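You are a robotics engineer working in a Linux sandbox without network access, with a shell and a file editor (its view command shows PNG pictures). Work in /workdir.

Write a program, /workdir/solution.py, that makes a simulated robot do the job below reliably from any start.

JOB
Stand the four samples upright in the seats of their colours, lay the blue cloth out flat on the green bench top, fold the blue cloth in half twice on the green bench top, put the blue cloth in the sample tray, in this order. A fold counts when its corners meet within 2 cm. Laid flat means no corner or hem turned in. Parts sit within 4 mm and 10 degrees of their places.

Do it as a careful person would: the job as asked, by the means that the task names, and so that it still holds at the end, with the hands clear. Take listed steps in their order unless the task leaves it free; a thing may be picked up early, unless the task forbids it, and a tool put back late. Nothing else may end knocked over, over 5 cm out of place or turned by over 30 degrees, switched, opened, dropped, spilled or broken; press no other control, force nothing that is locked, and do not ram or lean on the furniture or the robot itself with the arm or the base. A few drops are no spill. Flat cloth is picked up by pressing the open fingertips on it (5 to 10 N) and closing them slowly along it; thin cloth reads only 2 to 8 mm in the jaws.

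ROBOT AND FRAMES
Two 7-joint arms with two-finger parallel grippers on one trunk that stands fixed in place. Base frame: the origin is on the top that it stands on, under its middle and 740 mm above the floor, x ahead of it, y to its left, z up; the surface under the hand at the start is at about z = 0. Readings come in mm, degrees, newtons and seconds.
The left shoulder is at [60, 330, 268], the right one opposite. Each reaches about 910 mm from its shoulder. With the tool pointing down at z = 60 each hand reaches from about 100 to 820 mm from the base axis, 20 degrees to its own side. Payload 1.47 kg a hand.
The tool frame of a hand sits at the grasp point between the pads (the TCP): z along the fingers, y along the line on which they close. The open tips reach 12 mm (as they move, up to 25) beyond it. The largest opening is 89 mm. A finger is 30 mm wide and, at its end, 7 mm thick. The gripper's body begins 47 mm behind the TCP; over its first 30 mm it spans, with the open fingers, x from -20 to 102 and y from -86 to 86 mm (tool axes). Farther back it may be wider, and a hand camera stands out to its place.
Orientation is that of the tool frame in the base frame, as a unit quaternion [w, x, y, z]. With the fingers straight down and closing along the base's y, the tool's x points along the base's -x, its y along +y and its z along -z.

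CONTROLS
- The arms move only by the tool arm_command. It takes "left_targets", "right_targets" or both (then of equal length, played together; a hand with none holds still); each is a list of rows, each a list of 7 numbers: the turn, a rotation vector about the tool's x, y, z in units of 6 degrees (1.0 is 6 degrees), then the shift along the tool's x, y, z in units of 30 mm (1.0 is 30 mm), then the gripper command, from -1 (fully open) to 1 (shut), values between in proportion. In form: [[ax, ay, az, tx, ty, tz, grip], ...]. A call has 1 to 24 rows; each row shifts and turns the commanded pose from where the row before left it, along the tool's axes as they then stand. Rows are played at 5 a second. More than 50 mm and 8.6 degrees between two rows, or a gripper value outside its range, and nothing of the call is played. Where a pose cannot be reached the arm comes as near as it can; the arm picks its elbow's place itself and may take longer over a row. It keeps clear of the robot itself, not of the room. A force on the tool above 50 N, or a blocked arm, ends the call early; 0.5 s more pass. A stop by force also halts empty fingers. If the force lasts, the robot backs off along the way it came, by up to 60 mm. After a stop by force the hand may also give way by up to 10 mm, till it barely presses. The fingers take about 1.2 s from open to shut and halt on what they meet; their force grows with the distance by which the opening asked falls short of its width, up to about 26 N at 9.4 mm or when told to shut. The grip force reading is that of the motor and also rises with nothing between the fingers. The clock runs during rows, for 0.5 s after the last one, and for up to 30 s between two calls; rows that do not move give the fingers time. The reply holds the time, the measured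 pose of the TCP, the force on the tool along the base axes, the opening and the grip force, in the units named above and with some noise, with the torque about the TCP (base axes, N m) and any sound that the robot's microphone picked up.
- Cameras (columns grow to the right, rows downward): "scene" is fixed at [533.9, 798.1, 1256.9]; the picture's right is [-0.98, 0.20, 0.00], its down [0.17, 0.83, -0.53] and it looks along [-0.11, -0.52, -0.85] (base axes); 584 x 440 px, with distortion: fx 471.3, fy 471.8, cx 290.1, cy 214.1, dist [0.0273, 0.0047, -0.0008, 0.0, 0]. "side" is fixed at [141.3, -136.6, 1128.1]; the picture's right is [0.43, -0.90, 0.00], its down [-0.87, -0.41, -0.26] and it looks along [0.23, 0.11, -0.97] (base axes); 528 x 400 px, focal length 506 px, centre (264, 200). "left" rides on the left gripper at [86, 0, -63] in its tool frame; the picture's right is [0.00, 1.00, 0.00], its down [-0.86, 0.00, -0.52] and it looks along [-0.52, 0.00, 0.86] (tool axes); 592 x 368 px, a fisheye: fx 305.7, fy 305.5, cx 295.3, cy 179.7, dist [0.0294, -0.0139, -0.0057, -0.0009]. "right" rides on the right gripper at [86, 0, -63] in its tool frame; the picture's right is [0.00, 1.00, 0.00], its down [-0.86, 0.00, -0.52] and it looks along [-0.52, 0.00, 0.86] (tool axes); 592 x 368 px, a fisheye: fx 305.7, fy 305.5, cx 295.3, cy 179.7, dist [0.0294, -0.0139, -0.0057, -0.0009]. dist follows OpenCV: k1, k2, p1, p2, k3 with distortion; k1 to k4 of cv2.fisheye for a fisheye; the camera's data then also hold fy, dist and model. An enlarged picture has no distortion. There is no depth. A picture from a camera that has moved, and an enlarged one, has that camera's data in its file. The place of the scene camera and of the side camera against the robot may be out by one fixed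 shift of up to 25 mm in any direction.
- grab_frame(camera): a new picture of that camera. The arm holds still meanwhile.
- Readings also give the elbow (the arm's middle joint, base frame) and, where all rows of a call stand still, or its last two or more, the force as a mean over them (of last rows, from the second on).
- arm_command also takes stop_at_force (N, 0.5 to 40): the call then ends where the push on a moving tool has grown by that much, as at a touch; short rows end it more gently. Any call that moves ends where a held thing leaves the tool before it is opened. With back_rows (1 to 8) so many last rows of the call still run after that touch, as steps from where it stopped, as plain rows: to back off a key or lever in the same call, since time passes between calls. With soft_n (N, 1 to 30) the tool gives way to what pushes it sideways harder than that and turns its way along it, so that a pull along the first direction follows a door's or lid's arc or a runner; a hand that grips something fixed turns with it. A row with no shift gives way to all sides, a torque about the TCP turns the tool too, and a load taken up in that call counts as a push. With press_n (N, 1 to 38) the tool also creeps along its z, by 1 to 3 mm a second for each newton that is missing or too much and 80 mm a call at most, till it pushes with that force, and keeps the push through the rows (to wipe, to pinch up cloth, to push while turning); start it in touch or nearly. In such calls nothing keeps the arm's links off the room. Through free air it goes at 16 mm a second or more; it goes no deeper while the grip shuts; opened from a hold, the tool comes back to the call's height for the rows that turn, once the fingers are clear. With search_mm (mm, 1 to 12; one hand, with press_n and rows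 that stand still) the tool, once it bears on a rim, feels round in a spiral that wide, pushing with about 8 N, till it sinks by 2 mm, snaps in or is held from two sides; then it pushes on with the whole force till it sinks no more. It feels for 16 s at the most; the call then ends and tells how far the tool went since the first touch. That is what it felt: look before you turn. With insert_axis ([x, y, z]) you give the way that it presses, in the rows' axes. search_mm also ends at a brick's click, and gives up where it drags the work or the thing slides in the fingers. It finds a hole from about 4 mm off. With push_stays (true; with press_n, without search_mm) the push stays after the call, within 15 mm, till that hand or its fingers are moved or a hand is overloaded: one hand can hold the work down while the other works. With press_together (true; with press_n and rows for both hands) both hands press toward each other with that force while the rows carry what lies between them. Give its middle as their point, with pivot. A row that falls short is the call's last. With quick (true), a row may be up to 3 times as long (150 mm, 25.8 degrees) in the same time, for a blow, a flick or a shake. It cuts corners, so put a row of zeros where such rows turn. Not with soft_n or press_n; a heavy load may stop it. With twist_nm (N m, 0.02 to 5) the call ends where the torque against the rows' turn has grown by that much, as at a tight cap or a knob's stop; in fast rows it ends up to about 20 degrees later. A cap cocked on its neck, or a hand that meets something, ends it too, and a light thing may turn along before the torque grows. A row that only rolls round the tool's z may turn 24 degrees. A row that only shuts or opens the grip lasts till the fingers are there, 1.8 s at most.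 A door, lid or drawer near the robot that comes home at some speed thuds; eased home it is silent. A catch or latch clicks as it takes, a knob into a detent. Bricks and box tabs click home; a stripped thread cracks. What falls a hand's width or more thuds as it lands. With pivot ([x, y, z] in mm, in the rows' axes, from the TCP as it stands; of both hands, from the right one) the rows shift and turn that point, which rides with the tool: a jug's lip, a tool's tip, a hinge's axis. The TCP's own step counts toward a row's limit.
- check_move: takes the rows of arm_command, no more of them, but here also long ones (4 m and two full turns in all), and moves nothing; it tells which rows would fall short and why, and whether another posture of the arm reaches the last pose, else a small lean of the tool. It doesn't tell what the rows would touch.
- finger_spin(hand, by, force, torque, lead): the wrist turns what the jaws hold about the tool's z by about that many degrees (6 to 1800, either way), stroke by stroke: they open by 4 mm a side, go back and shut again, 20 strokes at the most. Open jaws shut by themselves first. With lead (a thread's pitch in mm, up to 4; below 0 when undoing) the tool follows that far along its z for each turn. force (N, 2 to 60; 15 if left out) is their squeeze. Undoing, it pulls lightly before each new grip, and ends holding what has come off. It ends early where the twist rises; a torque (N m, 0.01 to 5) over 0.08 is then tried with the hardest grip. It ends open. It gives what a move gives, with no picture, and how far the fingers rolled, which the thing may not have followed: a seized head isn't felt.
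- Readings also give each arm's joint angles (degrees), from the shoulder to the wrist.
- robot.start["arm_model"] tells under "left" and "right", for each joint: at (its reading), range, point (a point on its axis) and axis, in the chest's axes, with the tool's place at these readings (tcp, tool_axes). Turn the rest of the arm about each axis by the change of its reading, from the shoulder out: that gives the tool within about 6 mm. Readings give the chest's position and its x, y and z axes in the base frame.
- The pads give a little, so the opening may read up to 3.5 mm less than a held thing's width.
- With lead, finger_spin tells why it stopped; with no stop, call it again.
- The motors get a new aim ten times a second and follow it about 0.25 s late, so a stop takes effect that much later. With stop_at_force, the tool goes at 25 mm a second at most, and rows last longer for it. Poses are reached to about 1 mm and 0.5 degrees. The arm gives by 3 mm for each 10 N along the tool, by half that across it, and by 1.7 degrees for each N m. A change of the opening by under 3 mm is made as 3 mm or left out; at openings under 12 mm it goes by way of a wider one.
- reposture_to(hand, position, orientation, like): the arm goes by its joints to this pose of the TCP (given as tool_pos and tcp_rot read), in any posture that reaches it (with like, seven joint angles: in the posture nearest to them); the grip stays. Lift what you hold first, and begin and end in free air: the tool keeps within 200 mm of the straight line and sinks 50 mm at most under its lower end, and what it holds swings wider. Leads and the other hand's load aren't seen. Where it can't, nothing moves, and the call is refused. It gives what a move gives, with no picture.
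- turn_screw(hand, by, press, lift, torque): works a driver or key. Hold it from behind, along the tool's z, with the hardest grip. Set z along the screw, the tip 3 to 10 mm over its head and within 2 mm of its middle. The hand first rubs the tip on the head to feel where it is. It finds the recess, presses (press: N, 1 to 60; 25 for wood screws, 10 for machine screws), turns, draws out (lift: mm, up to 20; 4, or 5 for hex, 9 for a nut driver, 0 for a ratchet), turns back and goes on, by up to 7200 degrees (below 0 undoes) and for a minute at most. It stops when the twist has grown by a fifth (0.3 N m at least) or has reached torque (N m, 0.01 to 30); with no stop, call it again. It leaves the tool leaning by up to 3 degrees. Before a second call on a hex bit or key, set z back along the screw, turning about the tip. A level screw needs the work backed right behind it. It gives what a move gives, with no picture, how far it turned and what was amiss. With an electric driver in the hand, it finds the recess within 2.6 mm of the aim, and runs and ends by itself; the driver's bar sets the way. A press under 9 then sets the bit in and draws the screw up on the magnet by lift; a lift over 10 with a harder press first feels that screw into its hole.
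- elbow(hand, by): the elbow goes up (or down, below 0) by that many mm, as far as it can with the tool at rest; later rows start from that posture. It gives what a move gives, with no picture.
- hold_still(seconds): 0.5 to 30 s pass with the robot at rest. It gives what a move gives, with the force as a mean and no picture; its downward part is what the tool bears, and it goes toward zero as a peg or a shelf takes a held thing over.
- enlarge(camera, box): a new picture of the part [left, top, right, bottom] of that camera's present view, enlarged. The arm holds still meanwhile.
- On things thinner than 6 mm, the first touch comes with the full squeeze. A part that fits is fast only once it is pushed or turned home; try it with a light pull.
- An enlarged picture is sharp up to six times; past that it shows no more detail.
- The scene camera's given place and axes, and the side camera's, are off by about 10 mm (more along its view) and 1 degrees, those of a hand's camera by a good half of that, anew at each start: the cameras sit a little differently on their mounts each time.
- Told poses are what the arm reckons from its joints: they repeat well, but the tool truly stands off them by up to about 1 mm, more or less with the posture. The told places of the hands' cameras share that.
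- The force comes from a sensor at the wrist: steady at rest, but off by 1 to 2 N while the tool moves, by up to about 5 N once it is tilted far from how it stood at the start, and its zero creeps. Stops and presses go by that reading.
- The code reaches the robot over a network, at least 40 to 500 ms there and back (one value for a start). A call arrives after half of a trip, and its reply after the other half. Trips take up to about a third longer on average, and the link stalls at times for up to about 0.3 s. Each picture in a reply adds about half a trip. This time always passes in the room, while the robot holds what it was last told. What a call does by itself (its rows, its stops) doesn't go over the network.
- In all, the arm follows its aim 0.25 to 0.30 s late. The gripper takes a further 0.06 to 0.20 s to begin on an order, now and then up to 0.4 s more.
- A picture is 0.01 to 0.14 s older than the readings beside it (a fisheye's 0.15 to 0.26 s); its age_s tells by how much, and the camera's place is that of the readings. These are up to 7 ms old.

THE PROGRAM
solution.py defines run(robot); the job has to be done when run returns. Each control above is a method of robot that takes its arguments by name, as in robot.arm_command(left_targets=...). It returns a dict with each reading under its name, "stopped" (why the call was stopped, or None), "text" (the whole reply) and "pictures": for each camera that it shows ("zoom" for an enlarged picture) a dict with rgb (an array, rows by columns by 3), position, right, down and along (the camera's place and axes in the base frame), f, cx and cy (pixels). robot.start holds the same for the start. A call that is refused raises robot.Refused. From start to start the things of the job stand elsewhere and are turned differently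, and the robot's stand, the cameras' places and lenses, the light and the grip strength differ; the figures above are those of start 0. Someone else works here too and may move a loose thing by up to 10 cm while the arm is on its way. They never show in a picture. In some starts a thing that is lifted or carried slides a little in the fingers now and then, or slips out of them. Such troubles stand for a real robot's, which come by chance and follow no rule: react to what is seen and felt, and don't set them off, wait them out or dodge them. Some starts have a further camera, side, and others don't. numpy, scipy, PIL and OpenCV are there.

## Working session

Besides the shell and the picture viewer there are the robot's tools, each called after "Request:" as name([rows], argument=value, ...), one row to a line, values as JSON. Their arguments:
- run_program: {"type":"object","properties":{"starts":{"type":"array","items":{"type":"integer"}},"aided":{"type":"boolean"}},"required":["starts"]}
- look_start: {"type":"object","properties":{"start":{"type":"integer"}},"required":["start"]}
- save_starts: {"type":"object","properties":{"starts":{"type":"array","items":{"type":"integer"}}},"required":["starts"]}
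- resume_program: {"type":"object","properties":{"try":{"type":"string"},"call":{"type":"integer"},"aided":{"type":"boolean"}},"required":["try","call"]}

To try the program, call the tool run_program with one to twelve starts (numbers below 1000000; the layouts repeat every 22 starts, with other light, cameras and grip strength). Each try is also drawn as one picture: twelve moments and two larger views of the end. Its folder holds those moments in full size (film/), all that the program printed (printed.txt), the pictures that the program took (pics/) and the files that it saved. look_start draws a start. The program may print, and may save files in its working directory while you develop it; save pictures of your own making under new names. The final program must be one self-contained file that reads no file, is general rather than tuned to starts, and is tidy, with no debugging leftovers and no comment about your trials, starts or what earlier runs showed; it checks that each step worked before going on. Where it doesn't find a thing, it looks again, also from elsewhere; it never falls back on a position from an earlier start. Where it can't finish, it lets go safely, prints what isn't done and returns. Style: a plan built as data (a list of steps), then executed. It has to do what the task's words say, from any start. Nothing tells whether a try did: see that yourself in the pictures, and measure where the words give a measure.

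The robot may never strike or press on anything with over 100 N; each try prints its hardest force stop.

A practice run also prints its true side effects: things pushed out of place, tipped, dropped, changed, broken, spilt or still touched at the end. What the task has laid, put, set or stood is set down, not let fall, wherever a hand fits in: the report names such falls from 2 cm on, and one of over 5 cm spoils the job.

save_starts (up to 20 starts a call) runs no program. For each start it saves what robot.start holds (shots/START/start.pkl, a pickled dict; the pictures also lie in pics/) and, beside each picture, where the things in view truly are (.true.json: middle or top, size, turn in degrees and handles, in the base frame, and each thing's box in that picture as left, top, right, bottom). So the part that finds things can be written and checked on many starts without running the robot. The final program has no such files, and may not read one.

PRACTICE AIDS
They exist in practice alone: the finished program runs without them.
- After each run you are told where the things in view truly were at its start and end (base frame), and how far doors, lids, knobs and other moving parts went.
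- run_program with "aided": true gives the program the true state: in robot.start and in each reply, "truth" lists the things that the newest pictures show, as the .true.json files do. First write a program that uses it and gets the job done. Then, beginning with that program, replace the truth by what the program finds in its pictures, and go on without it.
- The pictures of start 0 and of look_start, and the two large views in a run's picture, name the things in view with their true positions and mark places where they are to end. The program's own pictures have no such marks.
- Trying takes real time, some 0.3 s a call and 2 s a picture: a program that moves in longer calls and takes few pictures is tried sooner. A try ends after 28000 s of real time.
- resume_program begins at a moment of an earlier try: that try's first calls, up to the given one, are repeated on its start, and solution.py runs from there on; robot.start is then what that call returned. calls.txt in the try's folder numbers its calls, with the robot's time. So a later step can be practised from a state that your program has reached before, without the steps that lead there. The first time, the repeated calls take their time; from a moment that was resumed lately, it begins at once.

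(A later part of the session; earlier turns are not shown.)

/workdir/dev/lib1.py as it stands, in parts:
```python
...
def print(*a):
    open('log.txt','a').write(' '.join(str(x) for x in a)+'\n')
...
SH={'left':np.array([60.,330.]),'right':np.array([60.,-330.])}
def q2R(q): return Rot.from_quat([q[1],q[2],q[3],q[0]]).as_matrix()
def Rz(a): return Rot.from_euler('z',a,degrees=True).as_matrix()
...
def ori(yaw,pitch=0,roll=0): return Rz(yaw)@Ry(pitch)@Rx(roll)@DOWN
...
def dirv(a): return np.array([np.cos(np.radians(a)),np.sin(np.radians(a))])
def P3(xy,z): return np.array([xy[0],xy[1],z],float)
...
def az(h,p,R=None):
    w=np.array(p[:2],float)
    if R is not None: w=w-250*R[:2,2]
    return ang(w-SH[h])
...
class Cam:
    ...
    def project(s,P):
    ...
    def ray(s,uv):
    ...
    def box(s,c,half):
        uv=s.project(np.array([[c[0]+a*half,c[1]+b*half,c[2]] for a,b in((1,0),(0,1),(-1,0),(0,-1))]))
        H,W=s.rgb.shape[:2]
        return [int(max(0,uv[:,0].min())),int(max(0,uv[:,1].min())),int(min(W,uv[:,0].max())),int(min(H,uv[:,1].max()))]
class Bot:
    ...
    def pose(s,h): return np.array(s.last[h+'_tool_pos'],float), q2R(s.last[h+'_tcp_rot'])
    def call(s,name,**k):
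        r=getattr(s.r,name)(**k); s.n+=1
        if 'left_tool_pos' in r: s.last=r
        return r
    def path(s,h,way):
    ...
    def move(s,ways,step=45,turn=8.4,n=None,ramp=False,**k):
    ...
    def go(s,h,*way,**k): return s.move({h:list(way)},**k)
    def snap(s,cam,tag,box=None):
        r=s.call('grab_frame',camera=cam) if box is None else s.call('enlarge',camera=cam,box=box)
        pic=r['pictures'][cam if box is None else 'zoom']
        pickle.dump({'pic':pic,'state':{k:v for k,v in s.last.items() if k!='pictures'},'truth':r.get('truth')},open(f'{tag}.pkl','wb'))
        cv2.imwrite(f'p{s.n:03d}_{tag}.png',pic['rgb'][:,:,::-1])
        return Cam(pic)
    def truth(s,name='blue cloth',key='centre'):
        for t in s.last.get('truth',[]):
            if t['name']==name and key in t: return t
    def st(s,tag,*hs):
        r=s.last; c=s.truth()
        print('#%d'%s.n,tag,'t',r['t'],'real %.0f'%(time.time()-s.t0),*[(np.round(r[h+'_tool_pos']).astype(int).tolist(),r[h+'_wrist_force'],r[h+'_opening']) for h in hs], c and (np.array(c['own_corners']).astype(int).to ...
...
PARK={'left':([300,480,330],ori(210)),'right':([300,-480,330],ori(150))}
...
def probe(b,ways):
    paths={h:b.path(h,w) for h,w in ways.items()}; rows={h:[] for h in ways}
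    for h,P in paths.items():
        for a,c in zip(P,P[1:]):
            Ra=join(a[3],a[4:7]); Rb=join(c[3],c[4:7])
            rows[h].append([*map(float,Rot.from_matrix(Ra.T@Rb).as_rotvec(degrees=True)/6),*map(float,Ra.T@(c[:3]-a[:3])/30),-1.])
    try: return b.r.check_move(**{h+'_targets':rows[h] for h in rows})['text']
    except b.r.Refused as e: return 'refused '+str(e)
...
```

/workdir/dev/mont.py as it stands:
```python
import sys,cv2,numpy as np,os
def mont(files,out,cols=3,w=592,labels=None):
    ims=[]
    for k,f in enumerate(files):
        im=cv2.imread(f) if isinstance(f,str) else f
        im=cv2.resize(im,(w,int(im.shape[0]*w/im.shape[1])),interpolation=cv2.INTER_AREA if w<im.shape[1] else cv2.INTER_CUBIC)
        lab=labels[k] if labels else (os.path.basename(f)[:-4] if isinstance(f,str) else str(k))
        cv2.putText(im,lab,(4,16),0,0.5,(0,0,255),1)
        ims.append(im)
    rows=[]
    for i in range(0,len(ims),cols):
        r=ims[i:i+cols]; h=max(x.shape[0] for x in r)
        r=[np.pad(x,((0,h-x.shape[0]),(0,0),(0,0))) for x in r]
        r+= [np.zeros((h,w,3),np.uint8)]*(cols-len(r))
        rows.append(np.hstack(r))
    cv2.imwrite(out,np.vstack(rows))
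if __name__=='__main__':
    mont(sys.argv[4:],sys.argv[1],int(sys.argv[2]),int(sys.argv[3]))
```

View /workdir/v/m.png

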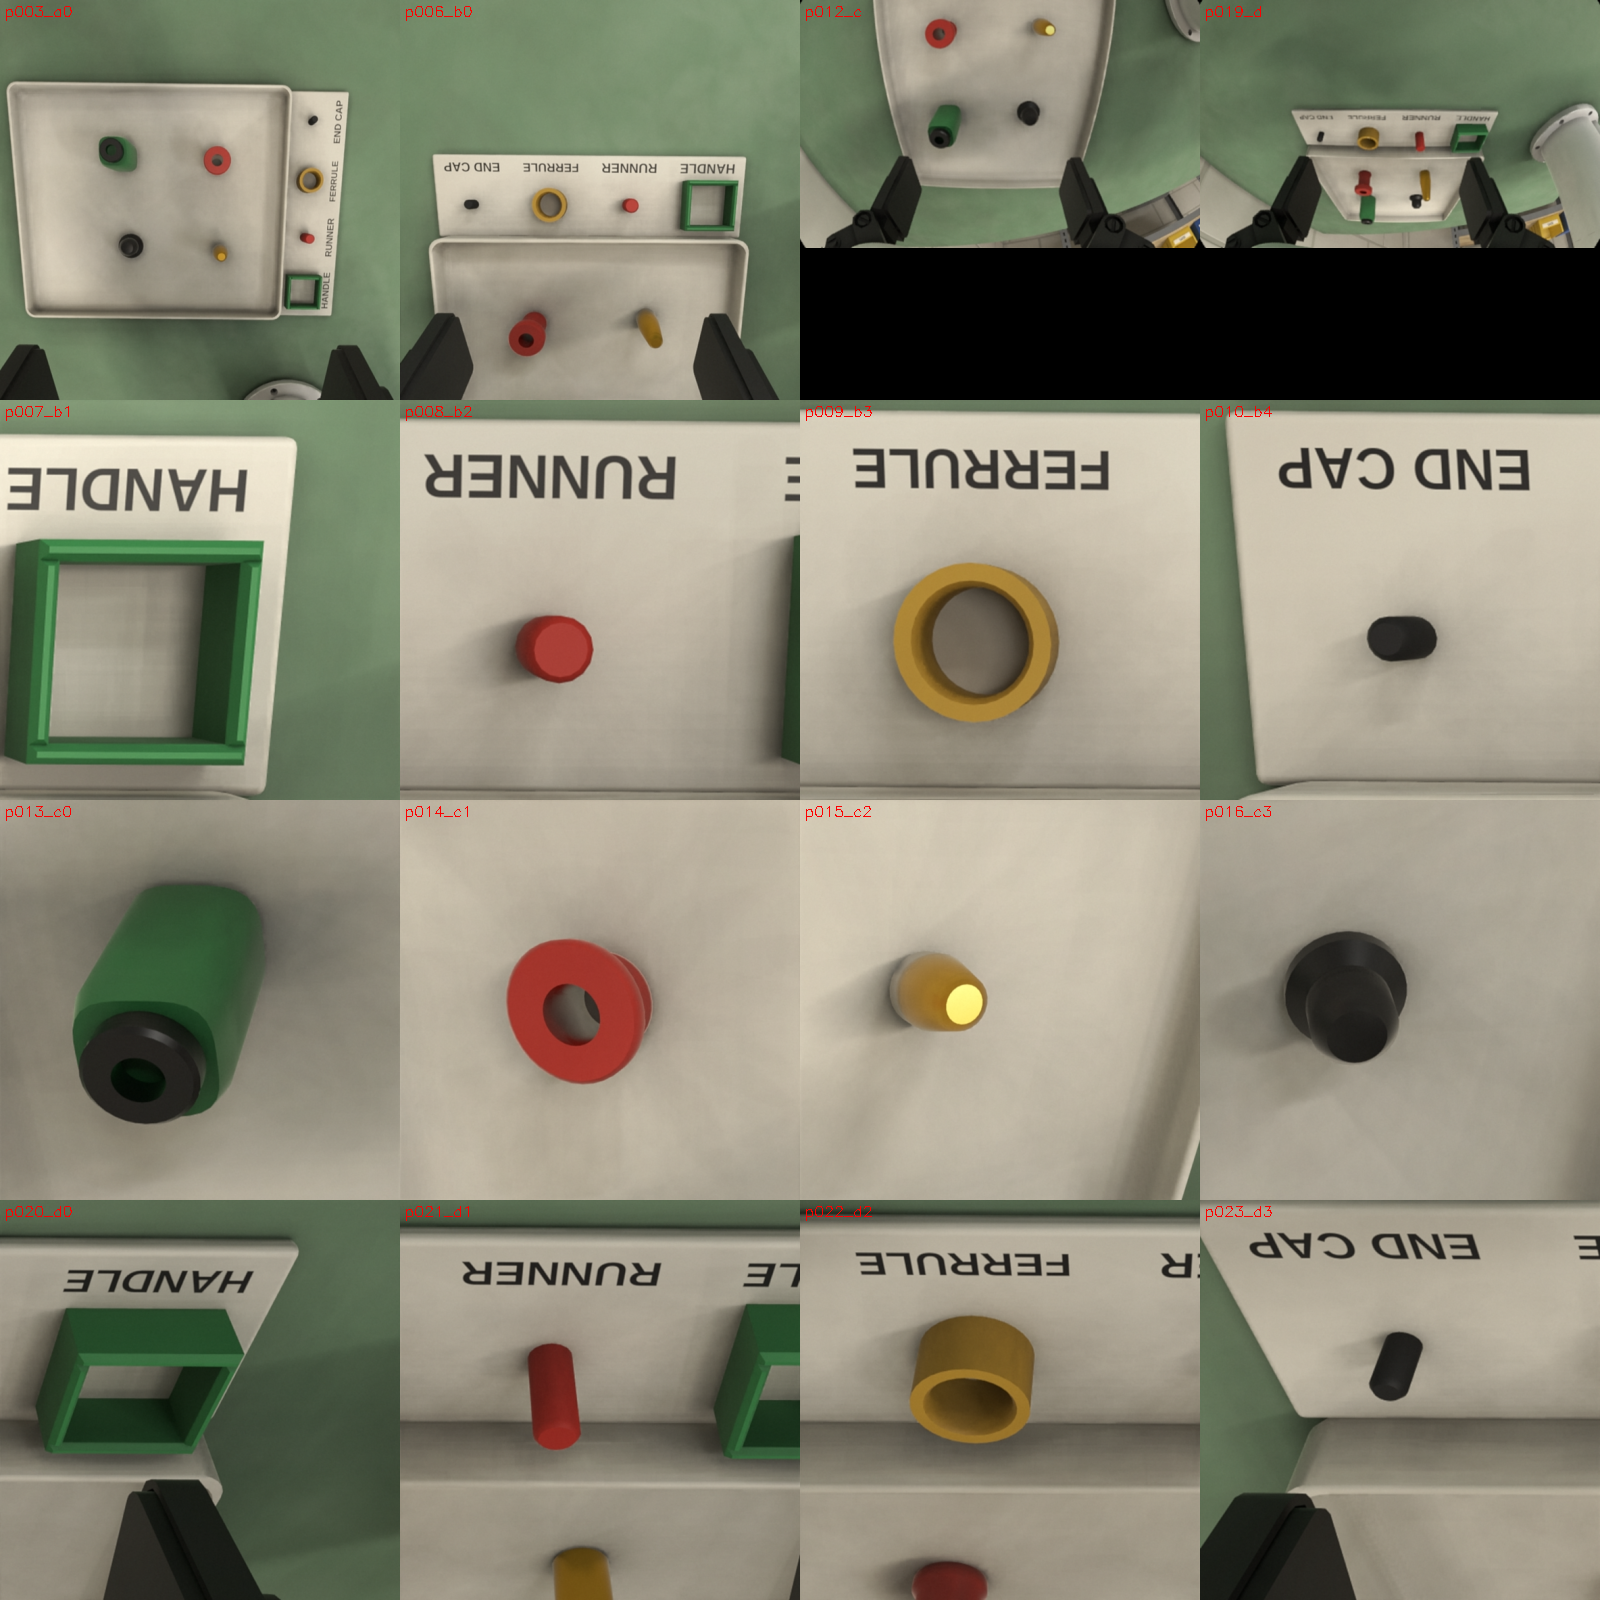

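```bash
cd /workdir && cat > dev/geo.py <<'E'
import sys,glob; sys.path.insert(0,'dev')
from lib1 import *
import builtins; print=builtins.print
from scipy.optimize import least_squares
R0='runs/029_start0/'
def masks(rgb):
    f=cv2.GaussianBlur(rgb.astype(np.float32),(0,0),1)
    s=f.min(-1); w=np.median(f[s>np.percentile(s,80)],0); n=f/w+0.02
    r,g,b=n[...,0],n[...,1],n[...,2]
    return dict(red=r/g>1.6,brass=(b/r<0.68)&(g/r>0.62)&(g/r<1.0),green=g/r>1.75,black=(n.max(-1)<0.36)&(n.max(-1)/n.min(-1)<1.5)),w
c=np.array([352.,393]); ex=dirv(-18); ey=dirv(72); s=c-165*ey
items={'pocket':('green',s-85*ex),'peg':('red',s-28*ex),'ring':('brass',s+28*ex),'pin':('black',s+85*ex),'handle':('green',[409,406]),'runner':('red',[374,317]),'ferrule':('brass',[287,341]),'cap':('black',[322,429])}
obs=[]
for tag,names in [('a0',list(items)),('b0',['pocket','peg','ring','pin','runner','ferrule'])]+[(t+str(k+o),[n]) for t,o,L in(('b',1,list(items)[:4]),('d',0,list(items)[:4]),('c',0,list(items)[4:])) for k,n in enumerate(L)]:
    d=pickle.load(open(R0+tag+'.pkl','rb')); cam=Cam(d['pic']); M,w=masks(cam.rgb)
    tp=np.array(d['state']['left_tool_pos']); tR=q2R(d['state']['left_tcp_rot'])
    for n in names:
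        m=M[items[n][0]]
        if n=='handle': m=m|M['black']
        m=cv2.morphologyEx(m.astype(np.uint8),cv2.MORPH_OPEN,np.ones((3,3)))
        cs,_=cv2.findContours(m,cv2.RETR_EXTERNAL,cv2.CHAIN_APPROX_NONE)
        uv=cam.project(P3(items[n][1],15)); cs=[x for x in cs if cv2.contourArea(x)>40]
        k=min(cs,key=lambda x:np.linalg.norm(x[:,0].mean(0)-uv)); H=cv2.convexHull(k)[:,0]
        if H.min()<2 or H.max()>589: continue
        obs.append((tag,n,cam.p,tR,cam.ray(H.astype(float))@tR))
print(len(obs))
A=np.radians(np.arange(0,360,5)); U=np.c_[np.cos(A),np.sin(A)]; D=U[::3]
def ring(r,z,p=2): 
    k=(abs(U[:,0])**p+abs(U[:,1])**p)**(-1/p); return np.c_[U*k[:,None]*r,np.full(len(U),z)]
def rsq(a,rc,z): return np.c_[np.sign(U)*(a-rc)+U*rc,np.full(len(U),z)]
P=dict(zs=4,pa=19,ph=24,pr=4.5,pz=26,rr=12,rz=22,nr=3.3,nz=20,hc=7,hz=50,hr=11,r0=9,r1=13,rz1=33,f0=8,f1=3.5,fz=25,f2=7,c1=7,c2=8,cz=22,c3=5)
def shapes(p):
    return {'pocket':np.r_[rsq(p['pa'],0,4),rsq(p['pa'],0,p['ph'])],'peg':np.r_[ring(p['pr'],4),ring(p['pr'],p['pz'])],'ring':np.r_[ring(p['rr'],4),ring(p['rr'],p['rz'])],'pin':np.r_[ring(p['nr'],4),ring(p['nr'],p['nz'])],
    'handle':np.r_[rsq(14,p['hc'],5),rsq(14,p['hc'],p['hz']),ring(p['hr'],56)],'runner':np.r_[ring(p['r0'],4),ring(p['r1'],p['rz1']),ring(p['r1'],36)],
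    'ferrule':np.r_[ring(p['f0'],4),ring(p['f2'],25),ring(p['f1'],50)],'cap':np.r_[ring(13,4),ring(13,p['c1']),ring(p['c2'],22),ring(p['c3'],27)]}
names=list(items)
def res(x,show=False):
    dR=Rot.from_rotvec(x[:3],degrees=True).as_matrix(); pos=x[6:22].reshape(8,2); p=dict(zip(P,x[22:])); Sh=shapes(p); out=[]
    for tag,n,cp,tR,rays in obs:
        o=cp+tR@x[3:6]; v=rays@(tR@dR).T; a=o[:2]+v[:,:2]*((20-o[2])/v[:,2:])
        q=Sh[n]@Rz(-18).T+P3(pos[names.index(n)],0)-o; m=o[:2]+q[:,:2]*((20-o[2])/q[:,2:])
        e=(a@D.T).max(0)-(m@D.T).max(0); out.append(e*(0.5 if tag in('a0','b0') else 1))
        if show: print(tag,n,'mean %.2f std %.2f'%(e.mean(),e.std()))
    return np.concatenate(out+[0.02*(x[22:]-list(P.values()))])
x0=np.r_[np.zeros(6),np.concatenate([items[n][1] for n in names]),list(P.values())]
r=least_squares(res,x0,loss='soft_l1',f_scale=0.3); res(r.x,True)
print('cam',r.x[:6].round(2)); pos=r.x[6:22].reshape(8,2)
for n,q in zip(names,pos): print(n,q.round(1),np.round([(q-c)@ex,(q-c)@ey],1))
print({k:round(float(v),1) for k,v in zip(P,r.x[22:])})
E
python dev/geo.py; python - <<'E'
import pickle,json,glob,numpy as np
s=pickle.load(open('/workdir/shots/0/start.pkl','rb'))
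for j in s['arm_model']['left']['joints'] if 'joints' in s['arm_model']['left'] else [s['arm_model']['left']]: print(j)
for k in range(22):
    T=[]
    for f in glob.glob(f'/workdir/shots/{k}/pics/*.true.json'): T+=json.load(open(f))['things']
    t=[t for t in T if t['name']=='sample tray' and 'top' in t][0]; c=np.array(t['top'][:2]); a=np.radians(t['yaw']); R=np.array([[np.cos(a),-np.sin(a)],[np.sin(a),np.cos(a)]])
    b=[t for t in T if t['name']=='green bench top'][0]; cl=[t for t in T if t['name']=='blue cloth'][0]
    P=np.array([[-85,-160],[85,-160],[50,30],[45,-65],[-45,-70],[-40,25]])@R.T+c; d=P-[60,330]
    Q=np.array([[-116,-196],[116,-196],[116,136],[-116,136]])@R.T+c
    print(k,c,t['yaw'],'r',np.hypot(*d.T).round().astype(int),'az',np.degrees(np.arctan2(d[:,1],d[:,0])).round().astype(int)[:2],'low',Q[Q[:,1].argmin()].round(),'bench',b['top'][0]+395,b['top'][1]-620,'cloth',cl['centre'][:2])
E
```

```text
26
a0 pocket mean -10.76 std 11.18
a0 peg mean -0.77 std 0.28
a0 ring mean -0.51 std 0.40
a0 pin mean -0.77 std 0.18
a0 handle mean -5.17 std 1.53
a0 runner mean -0.14 std 0.26
a0 ferrule mean -0.20 std 0.38
a0 cap mean -0.57 std 0.40
b0 pocket mean -1.08 std 0.66
b0 peg mean -0.24 std 0.25
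b0 ring mean -0.02 std 0.27
b0 pin mean -0.44 std 0.12
b0 runner mean -0.30 std 0.29
b0 ferrule mean -0.39 std 0.41
b1 pocket mean 0.30 std 0.91
b2 peg mean 0.19 std 0.07
b3 ring mean 0.10 std 0.06
b4 pin mean 0.25 std 0.12
d0 pocket mean 0.47 std 0.60
d1 peg mean 0.00 std 0.11
d2 ring mean -0.02 std 0.14
d3 pin mean 0.04 std 0.15
c0 handle mean 0.06 std 1.63
c1 runner mean 0.11 std 0.12
c2 ferrule mean 0.20 std 0.28
c3 cap mean -0.03 std 0.28
cam [-0.4  -0.08 -0.47  4.31  4.7  -9.6 ]
pocket [218.7 268. ] [ -88.2 -160.1]
peg [274.4 250. ] [ -29.6 -160. ]
ring [329.5 231.8] [  28.4 -160.3]
pin [384.4 213.7] [  86.2 -160.5]
handle [415.6 411.5] [54.8 37.2]
runner [374.3 316.7] [ 44.8 -65.7]
ferrule [287.5 340.2] [-45.  -70.1]
cap [322.2 429.1] [-39.5  25.2]
{'zs': 4.0, 'pa': 16.5, 'ph': 19.2, 'pr': 4.6, 'pz': 25.7, 'rr': 11.8, 'rz': 18.6, 'nr': 3.0, 'nz': 15.6, 'hc': 15.7, 'hz': 36.7, 'hr': -0.0, 'r0': 9.1, 'r1': 12.4, 'rz1': 28.1, 'f0': 5.5, 'f1': 3.7, 'fz': 25.0, 'f2': 7.1, 'c1': 4.0, 'c2': 7.6, 'cz': 22.0, 'c3': 4.6}
{'at': [53.29, -30.12, -42.18, 128.7, -20.38, 75.4, -159.42], 'range': [[-175.0, 175.0], [-116.0, 118.0], [-175.0, 175.0], [-3.0, 181.0], [-175.0, 175.0], [-95.0, 178.0], [-175.0, 175.0]], 'point': [[60.0, 330.0, 0.0], [60.0, 330.0, 0.0], [-27.9, 447.9, 253.5], [20.5, 442.0, 273.0], [357.5, 344.7, 257.5], [357.5, 344.7, 257.5], [428.9, 318.0, 160.6]], 'axis': [[0.0, 0.0, -1.0], [0.8016, 0.5978, 0.0], [0.3, -0.4022, -0.865], [0.2468, 0.9086, -0.3369], [-0.9067, 0.3392, 0.2506], [0.3504, 0.9366, 0.0001], [-0.0015, 0.0004, 1.0]], 'slides': [False, False, False, False, False, False, False], 'tcp': [429.1, 317.9, 10.8], 'tool_axes': [[-1.0, -0.0011, -0.0015], [-0.0011, 1.0, -0.0004], [0.0015, -0.0004, -1.0]]}
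0 [352. 393.] -18.0 r [174 343 357 315 228 280] az [-21 -20] low [402. 171.] bench 740.0 -525.0 cloth [226.0, -231.0]
1 [151. 572.] -170.0 r [440 385 209 300 342 262] az [70 93] low [ 60. 418.] bench 740.0 -425.0 cloth [177.0, -124.0]
2 [133. 635.] 38.0 r [164 332 371 318 236 301] az [50 44] low [162. 409.] bench 740.0 -375.0 cloth [229.0, -89.0]
3 [ 95. 599.] -161.0 r [452 405 224 317 354 271] az [ 82 104] low [ 30. 433.] bench 690.0 -375.0 cloth [171.0, -41.0]
4 [257. 700.] -87.0 r [448 280 395 349 430 466] az [86 81] low [ 67. 574.] bench 690.0 -375.0 cloth [133.0, -165.0]
5 [228. 629.] -19.0 r [179 230 384 292 268 363] az [79 31] low [274. 406.] bench 740.0 -425.0 cloth [185.0, -172.0]
6 [172. 625.] -52.0 r [272 135 321 237 289 358] az [104  74] low [ 89. 413.] bench 740.0 -375.0 cloth [216.0, -97.0]
7 [187. 601.] -5.0 r [122 224 347 262 219 312] az [77 28] low [285. 396.] bench 740.0 -425.0 cloth [164.0, -154.0]
8 [258. 541.] 97.0 r [395 468 304 368 324 245] az [22 42] low [137. 409.] bench 740.0 -525.0 cloth [176.0, -153.0]
9 [245. 548.] -99.0 r [329 160 264 216 300 333] az [83 85] low [361. 412.] bench 690.0 -375.0 cloth [137.0, -79.0]
10 [341. 505.] -86.0 r [274 150 339 253 299 373] az [65 32] low [154. 376.] bench 740.0 -425.0 cloth [178.0, -177.0]
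11 [266. 434.] -175.0 r [387 278 173 227 302 261] az [44 67] low [162. 288.] bench 690.0 -475.0 cloth [58.0, -173.0]
12 [166. 589.] 150.0 r [440 454 262 352 347 252] az [54 76] low [198. 413.] bench 740.0 -375.0 cloth [158.0, -163.0]
13 [337. 525.] -149.0 r [461 313 288 306 394 378] az [55 67] low [308. 349.] bench 740.0 -425.0 cloth [170.0, -116.0]
14 [300. 571.] 24.0 r [235 404 398 367 277 314] az [15 19] low [274. 345.] bench 740.0 -425.0 cloth [225.0, -184.0]
15 [309. 437.] 34.0 r [278 410 317 332 252 228] az [-15   3] low [322. 210.] bench 740.0 -475.0 cloth [240.0, -212.0]
16 [135. 643.] 107.0 r [376 486 353 395 329 275] az [48 65] low [ 39. 492.] bench 740.0 -425.0 cloth [183.0, -162.0]
17 [372. 458.] -75.0 r [216 180 365 270 279 369] az [51  1] low [213. 295.] bench 740.0 -425.0 cloth [185.0, -157.0]
18 [215. 615.] -8.0 r [147 245 372 287 244 337] az [71 28] low [303. 405.] bench 740.0 -425.0 cloth [184.0, -102.0]
19 [244. 571.] 140.0 r [468 473 280 373 374 279] az [41 62] low [245. 392.] bench 740.0 -425.0 cloth [175.0, -65.0]
20 [344. 411.] -76.0 r [165 155 328 233 232 324] az [ 49 -15] low [182. 251.] bench 740.0 -525.0 cloth [174.0, -207.0]
21 [298. 432.] 135.0 r [439 401 215 310 341 255] az [21 43] low [284. 254.] bench 740.0 -525.0 cloth [185.0, -211.0]
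```

```bash
cd /workdir && cat > dev/e22.py <<'E'
def run(robot):
    b=Bot(robot); h='left'
    a=60
    b.move({'left':[(P3(SH[h]+300*dirv(a),200),ori(a+180))],'right':[PARK['right']]}); b.st('p',h)
    for rel in (180,90,270,135,225):
        for r in (200,160,120):
            t=probe(b,{h:[(P3(SH[h]+260*dirv(a),130),ori(a+rel)),(P3(SH[h]+r*dirv(a),130),None),(P3(SH[h]+r*dirv(a),40),None)]})
            print(rel,r,t[26:300])
    for rel,r in ((180,120),(90,120),(270,120),(180,150)):
        q=Rot.from_matrix(ori(a+rel)).as_quat()
        try:
            x=b.call('reposture_to',hand=h,position=[*map(float,P3(SH[h]+r*dirv(a),130))],orientation=[float(q[3]),*map(float,q[:3])])
            print('repo',rel,r,x['t'],x['left_joint angles'],x['left_elbow'],x['stopped'])
            print(probe(b,{h:[(P3(SH[h]+r*dirv(a),40),None),(P3(SH[h]+r*dirv(a),130),None),(P3(SH[h]+250*dirv(a),130),None),(P3(SH[h]+380*dirv(a),130),None),(P3(SH[h]+380*dirv(a),40),None)]})[:300])
            b.snap('scene','s%d_%d'%(rel,r))
        except robot.Refused as e: print('refused',rel,r,e)
E
cat dev/lib1.py dev/e22.py > solution.py
```

```text
(no output)
```

Request:
run_program(starts=[7], aided=true)

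```text
start 7: the program ran to its end; ended at 13 s after 23 calls; force stops 0; side effects: none; picture: runs/030_start7/film.png
truly, at the start (base frame, mm): green handle middle [239.0, 626.0, 30.0], turned -5.0 degrees; red runner middle [226.0, 532.0, 20.0], turned -5.0 degrees; brass ferrule middle [136.0, 535.0, 27.0], turned -5.0 degrees; black end cap middle [149.0, 629.0, 16.0], turned -5.0 degrees; blue cloth middle [164.0, -154.0, 19.0], its own corners [[159.0, -167.0, 1.0], [194.0, -268.0, 13.0], [179.0, -233.0, 1.0], [24.0, -58.0, 1.0]], 29% lying open; green bench top top [345.0, 195.0, 0.0], turned -90.0 degrees; sample tray top [187.0, 601.0, 4.0], turned -5.0 degrees; sample tray middle [184.0, 571.0, 14.0], turned -5.0 degrees
truly, at the end (base frame, mm): green handle middle [239.0, 626.0, 30.0], turned -5.0 degrees; red runner middle [226.0, 532.0, 20.0], turned -5.0 degrees; brass ferrule middle [136.0, 535.0, 27.0], turned -5.0 degrees; black end cap middle [149.0, 629.0, 16.0], turned -5.0 degrees; blue cloth middle [164.0, -154.0, 19.0], its own corners [[159.0, -167.0, 1.0], [194.0, -268.0, 13.0], [179.0, -233.0, 1.0], [24.0, -58.0, 1.0]], 29% lying open; green bench top top [345.0, 195.0, 0.0], turned -90.0 degrees; sample tray top [187.0, 601.0, 4.0], turned -5.0 degrees; sample tray middle [184.0, 571.0, 14.0], turned -5.0 degrees
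```

```bash
cd /workdir; R=$(ls -d runs/* | tail -1); cut -c1-330 $R/log.txt;  python dev/mont.py v/m.png 2 584 $R/p*_s*.png
```

```text
#2 p t 6.4 real 8 ([210, 590, 201], [0.0, -0.2, 0.4], 88.8) ([[159, -167, 1], [194, -268, 13], [179, -233, 1], [24, -58, 1]], 0.29, 53.0)
180 200 
180 160 : row 3 (row 3: joint 2, 4 at its end (1 is at the shoulder); short by 24.0 mm and 0.0 degrees; another posture of the arm reaches the last pose)
180 120 : row 2, 3 (row 2: the arm would meet the robot's body; short by 10.0 mm and 0.0 degrees; no clear posture reaches the last pose from here; it does with the tool turned by [-14.0, -4.0, 0.0] degrees about the base axes)
90 200 
90 160 : row 3 (row 3: joint 2, 4 at its end (1 is at the shoulder); short by 24.0 mm and 0.0 degrees; another posture of the arm reaches the last pose)
90 120 : row 2, 3 (row 2: the arm would meet the robot's body; short by 38.0 mm and 0.0 degrees; no clear posture reaches the last pose from here)
270 200 
270 160 : row 3 (row 3: joint 2, 4 at its end (1 is at the shoulder); short by 24.0 mm and 0.0 degrees; another posture of the arm reaches the last pose)
270 120 : row 2, 3 (row 2: the arm would meet the robot's body; short by 36.0 mm and 0.0 degrees; no clear posture reaches the last pose from here)
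135 200 
135 160 : row 3 (row 3: joint 2, 4 at its end (1 is at the shoulder); short by 24.0 mm and 0.0 degrees; another posture of the arm reaches the last pose)
135 120 : row 3 (row 3: joint 2, 4 at its end (1 is at the shoulder); short by 80.0 mm and 0.0 degrees; no clear posture reaches the last pose from here)
225 200 
225 160 : row 3 (row 3: joint 2, 4 at its end (1 is at the shoulder); short by 24.0 mm and 0.0 degrees; another posture of the arm reaches the last pose)
225 120 : row 3 (row 3: joint 2, 4 at its end (1 is at the shoulder); short by 80.0 mm and 0.0 degrees; another posture of the arm reaches the last pose)
refused 180 120 it found no way there; nothing moved
refused 90 120 it found no way there; nothing moved
refused 270 120 it found no way there; nothing moved
repo 180 150 12.5 [-23.5, -91.6, -39.3, 178.6, -39.4, 92.7, 35.5] [-223.0, 243.1, 300.1] None
left hand would fall short: row 1 (row 1: joint 2, 4 at its end (1 is at the shoulder); short by 44.0 mm and 0.0 degrees; another posture of the arm reaches the last pose)
```

View /workdir/v/m.png

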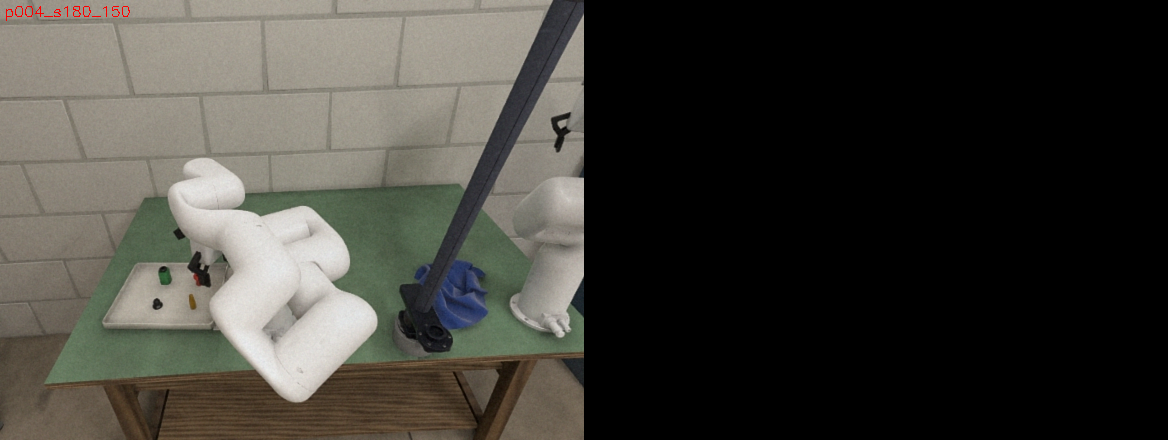

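```bash
cd /workdir && cat > dev/kin.py <<'E'
import sys; sys.path.insert(0,'dev')
from lib1 import *
import builtins; print=builtins.print
from scipy.optimize import least_squares
M=pickle.load(open('shots/0/start.pkl','rb'))['arm_model']['left']
AT=np.array(M['at']); PT=np.array(M['point'])+[0,0,268]; AX=np.array(M['axis']); RG=np.array(M['range'])
def fk(q):
    R=np.eye(3); t=np.zeros(3); pts=[]
    for k in range(7):
        pts.append(R@PT[k]+t)
        Rk=Rot.from_rotvec(AX[k]/np.linalg.norm(AX[k])*np.radians(q[k]-AT[k])).as_matrix()
        t=R@(PT[k]-Rk@PT[k])+t; R=R@Rk
    return R@(np.array(M['tcp'])+[0,0,268])+t, R@np.array(M['tool_axes']).T, np.array(pts)
def ik(p,R,q0,w=0.01):
    def f(q):
        a,B,_=fk(q); return np.r_[a-p,3*Rot.from_matrix(B@R.T).as_rotvec(degrees=True),w*(q-q0)]
    r=least_squares(f,np.clip(q0,RG[:,0]+3,RG[:,1]-3),bounds=(RG[:,0]+2,RG[:,1]-2)); return r.x,np.linalg.norm(r.fun[:6])
if __name__=='__main__':
    print(fk([-23.5,-91.6,-39.3,178.6,-39.4,92.7,35.5]))
    rng=np.random.default_rng(0); out=[]
    for k in range(60):
        q,e=ik(P3(SH['left']+125*dirv(60),40),ori(240),rng.uniform(RG[:,0],RG[:,1]))
        if e<1:
            P=fk(q)[2]-[60,330,0]; P=P@Rz(-60).T
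            out.append((q.round().astype(int).tolist(),P[3].round().tolist(),P[5].round().tolist()))
    for o in sorted(out,key=lambda o:-o[1][2]): print(*o)
E
python dev/kin.py
```

```text
(array([134.8564576 , 459.76667276, 129.48719834]), array([[ 5.01620308e-01,  8.65089011e-01, -6.97994708e-04],
       [ 8.65089811e-01, -5.01618698e-01,  8.46235815e-04],
       [ 3.81501430e-04, -1.02666464e-03, -1.00000060e+00]]), array([[  60.        ,  330.        ,  268.        ],
       [  60.        ,  330.        ,  268.        ],
       [-208.65637466,  213.18410613,  259.82263509],
       [-222.94207056,  243.25406202,  300.43466096],
       [  65.7645146 ,  428.09307984,  376.32659189],
       [  65.7645146 ,  428.09307984,  376.32659189],
       [ 134.98325432,  459.59840962,  279.28721706]]))
[137, 13, 167, 168, 173, -25, -169] [-12.0, 16.0, 565.0] [200.0, -14.0, 287.0]
[-120, -22, 43, 171, -148, -29, 132] [-5.0, -81.0, 554.0] [176.0, 56.0, 287.0]
[47, 29, -129, 173, -137, -34, 117] [5.0, -119.0, 541.0] [160.0, 68.0, 287.0]
[-161, 35, 125, 175, 130, -38, -108] [16.0, 148.0, 526.0] [148.0, -73.0, 287.0]
[-149, -48, 63, 178, -119, -50, 94] [44.0, -204.0, 480.0] [130.0, 76.0, 287.0]
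[-149, 52, 115, 178, 117, -53, -91] [51.0, 216.0, 467.0] [127.0, -76.0, 287.0]
[-148, 54, 114, 178, 115, -55, -90] [56.0, 223.0, 457.0] [125.0, -76.0, 287.0]
[-147, 57, 113, 179, 113, -58, -88] [62.0, 233.0, 443.0] [122.0, -76.0, 287.0]
[-146, 59, 112, 179, 112, -59, -87] [66.0, 237.0, 436.0] [121.0, -76.0, 287.0]
[26, 59, -112, 179, -113, -59, 87] [65.0, -237.0, 436.0] [121.0, 76.0, 287.0]
[-146, 59, 112, 179, 112, -60, -87] [66.0, 238.0, 435.0] [121.0, -76.0, 287.0]
```

```bash
cd /workdir && cat > dev/e23.py <<'E'
def run(robot):
    b=Bot(robot); h='left'
    def look(tag,cam,yaw,pitch,box=None):
        R=ori(yaw,pitch); b.go(h,(cam-R@[86,0,-63],R,-1),(None,None),(None,None)); b.st(tag,h)
        print('   err',(b.pose(h)[0]-(cam-R@[86,0,-63])).round(1),b.last['left_joint angles'])
        f=Cam(dict(rgb=np.zeros((368,592,3)),position=cam,right=R[:,1],down=R@[-.856,0,-.517],along=R@[-.517,0,.856],f=305.7,cx=295.3,cy=179.7,model='fisheye'))
        return b.snap(h,tag,box and f.box(*box))
    p=b.pose('left')[0]; q=b.pose('right')[0]
    b.move({'left':[(P3(p,380),None)],'right':[PARK['right']]})
    look('survey',P3(SH[h]+390*dirv(45),690),225,18)
    t=b.truth('sample tray','centre'); c=np.array(t['centre'][:2]); a=az(h,c); ya=t['yaw']
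    cc=SH[h]+dirv(a)*max(300,np.linalg.norm(c-SH[h]))
    look('top',P3(cc,520),a+180,22,(P3(c,10),230))
    c=c-20*dirv(ya+90)
    look('l',P3(cc,300),a+95,22,(P3(c,10),160))
    look('r',P3(cc,300),a+265,22,(P3(c,10),160))
    look('o',P3(cc+130*dirv(a),260),a+180,0,(P3(c,10),160))
    look('cloth',P3([330,-40],690),az(h,[330,-40])+180,18)
E
cat dev/lib1.py dev/e23.py > solution.py; python - <<'E'
import pickle
d=pickle.load(open('/workdir/runs/029_start0/b1.pkl','rb')); print({k:v for k,v in d['pic'].items() if k!='rgb'}); print({k:v for k,v in d['state'].items() if k not in('truth',)})
E
```

```text
{'position': array([301.4, 234.7, 229.1]), 'right': array([-0.9502,  0.3117,  0.0045]), 'down': array([0.3067, 0.932 , 0.193 ]), 'along': array([ 0.056 ,  0.1848, -0.9812]), 'f': 2007.7, 'cx': -522.7, 'cy': 703.9, 'age_s': 0.199}
{'stopped': None, 'text': "t: 8.9\nleft_tool_pos: [319.2, 291.5, 141.4]\nleft_tcp_rot: [-0.143, -0.578, 0.797, -0.1]\nleft_wrist_force: [0.5, 0.4, 0.5]\nleft_ft_torque: [-0.05, 0.06, -0.01]\nleft_opening: 88.8\nleft_grasp_force: 0.0\nleft_joint angles: [34.9, -37.9, -41.4, 159.7, -5.8, 57.2, -103.3]\nleft_elbow: [-42.0, 443.9, 522.8]\nright_tool_pos: [486.8, -90.1, 258.9]\nright_tcp_rot: [0.0, 0.0, 1.0, 0.0]\nright_wrist_force: [-0.1, 0.0, 0.0]\nright_ft_torque: [0.0, -0.02, 0.0]\nright_opening: 88.8\nright_grasp_force: 0.1\nright_joint angles: [15.4, 2.8, 14.2, 108.6, -0.7, 68.7, -150.1]\nright_elbow: [120.1, -300.1, 558.1]\nleft joints allow a turn about the tool's z of: [120.0, -340.0]\nchest position: [-0.0, -0.1, 268.0]\nchest axes: [[1.0, 0.0, 0.0], [0.0, 1.0, 0.0], [0.0, 0.0, 1.0]]", 't': 8.9, 'left_tool_pos': [319.2, 291.5, 141.4], 'left_tcp_rot': [-0.143, -0.578, 0.797, -0.1], 'left_wrist_force': [0.5, 0.4, 0.5], 'left_ft_torque': [-0.05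, 0.06, -0.01], 'left_opening': 88.8, 'left_grasp_force': 0.0, 'left_joint angles': [34.9, -37.9, -41.4, 159.7, -5.8, 57.2, -103.3], 'left_elbow': [-42.0, 443.9, 522.8], 'right_tool_pos': [486.8, -90.1, 258.9], 'right_tcp_rot': [0.0, 0.0, 1.0, 0.0], 'right_wrist_force': [-0.1, 0.0, 0.0], 'right_ft_torque': [0.0, -0.02, 0.0], 'right_opening': 88.8, 'right_grasp_force': 0.1, 'right_joint angles': [15.4, 2.8, 14.2, 108.6, -0.7, 68.7, -150.1], 'right_elbow': [120.1, -300.1, 558.1], "left joints allow a turn about the tool's z of": [120.0, -340.0], 'chest position': [-0.0, -0.1, 268.0], 'chest axes': [[1.0, 0.0, 0.0], [0.0, 1.0, 0.0], [0.0, 0.0, 1.0]]}
```

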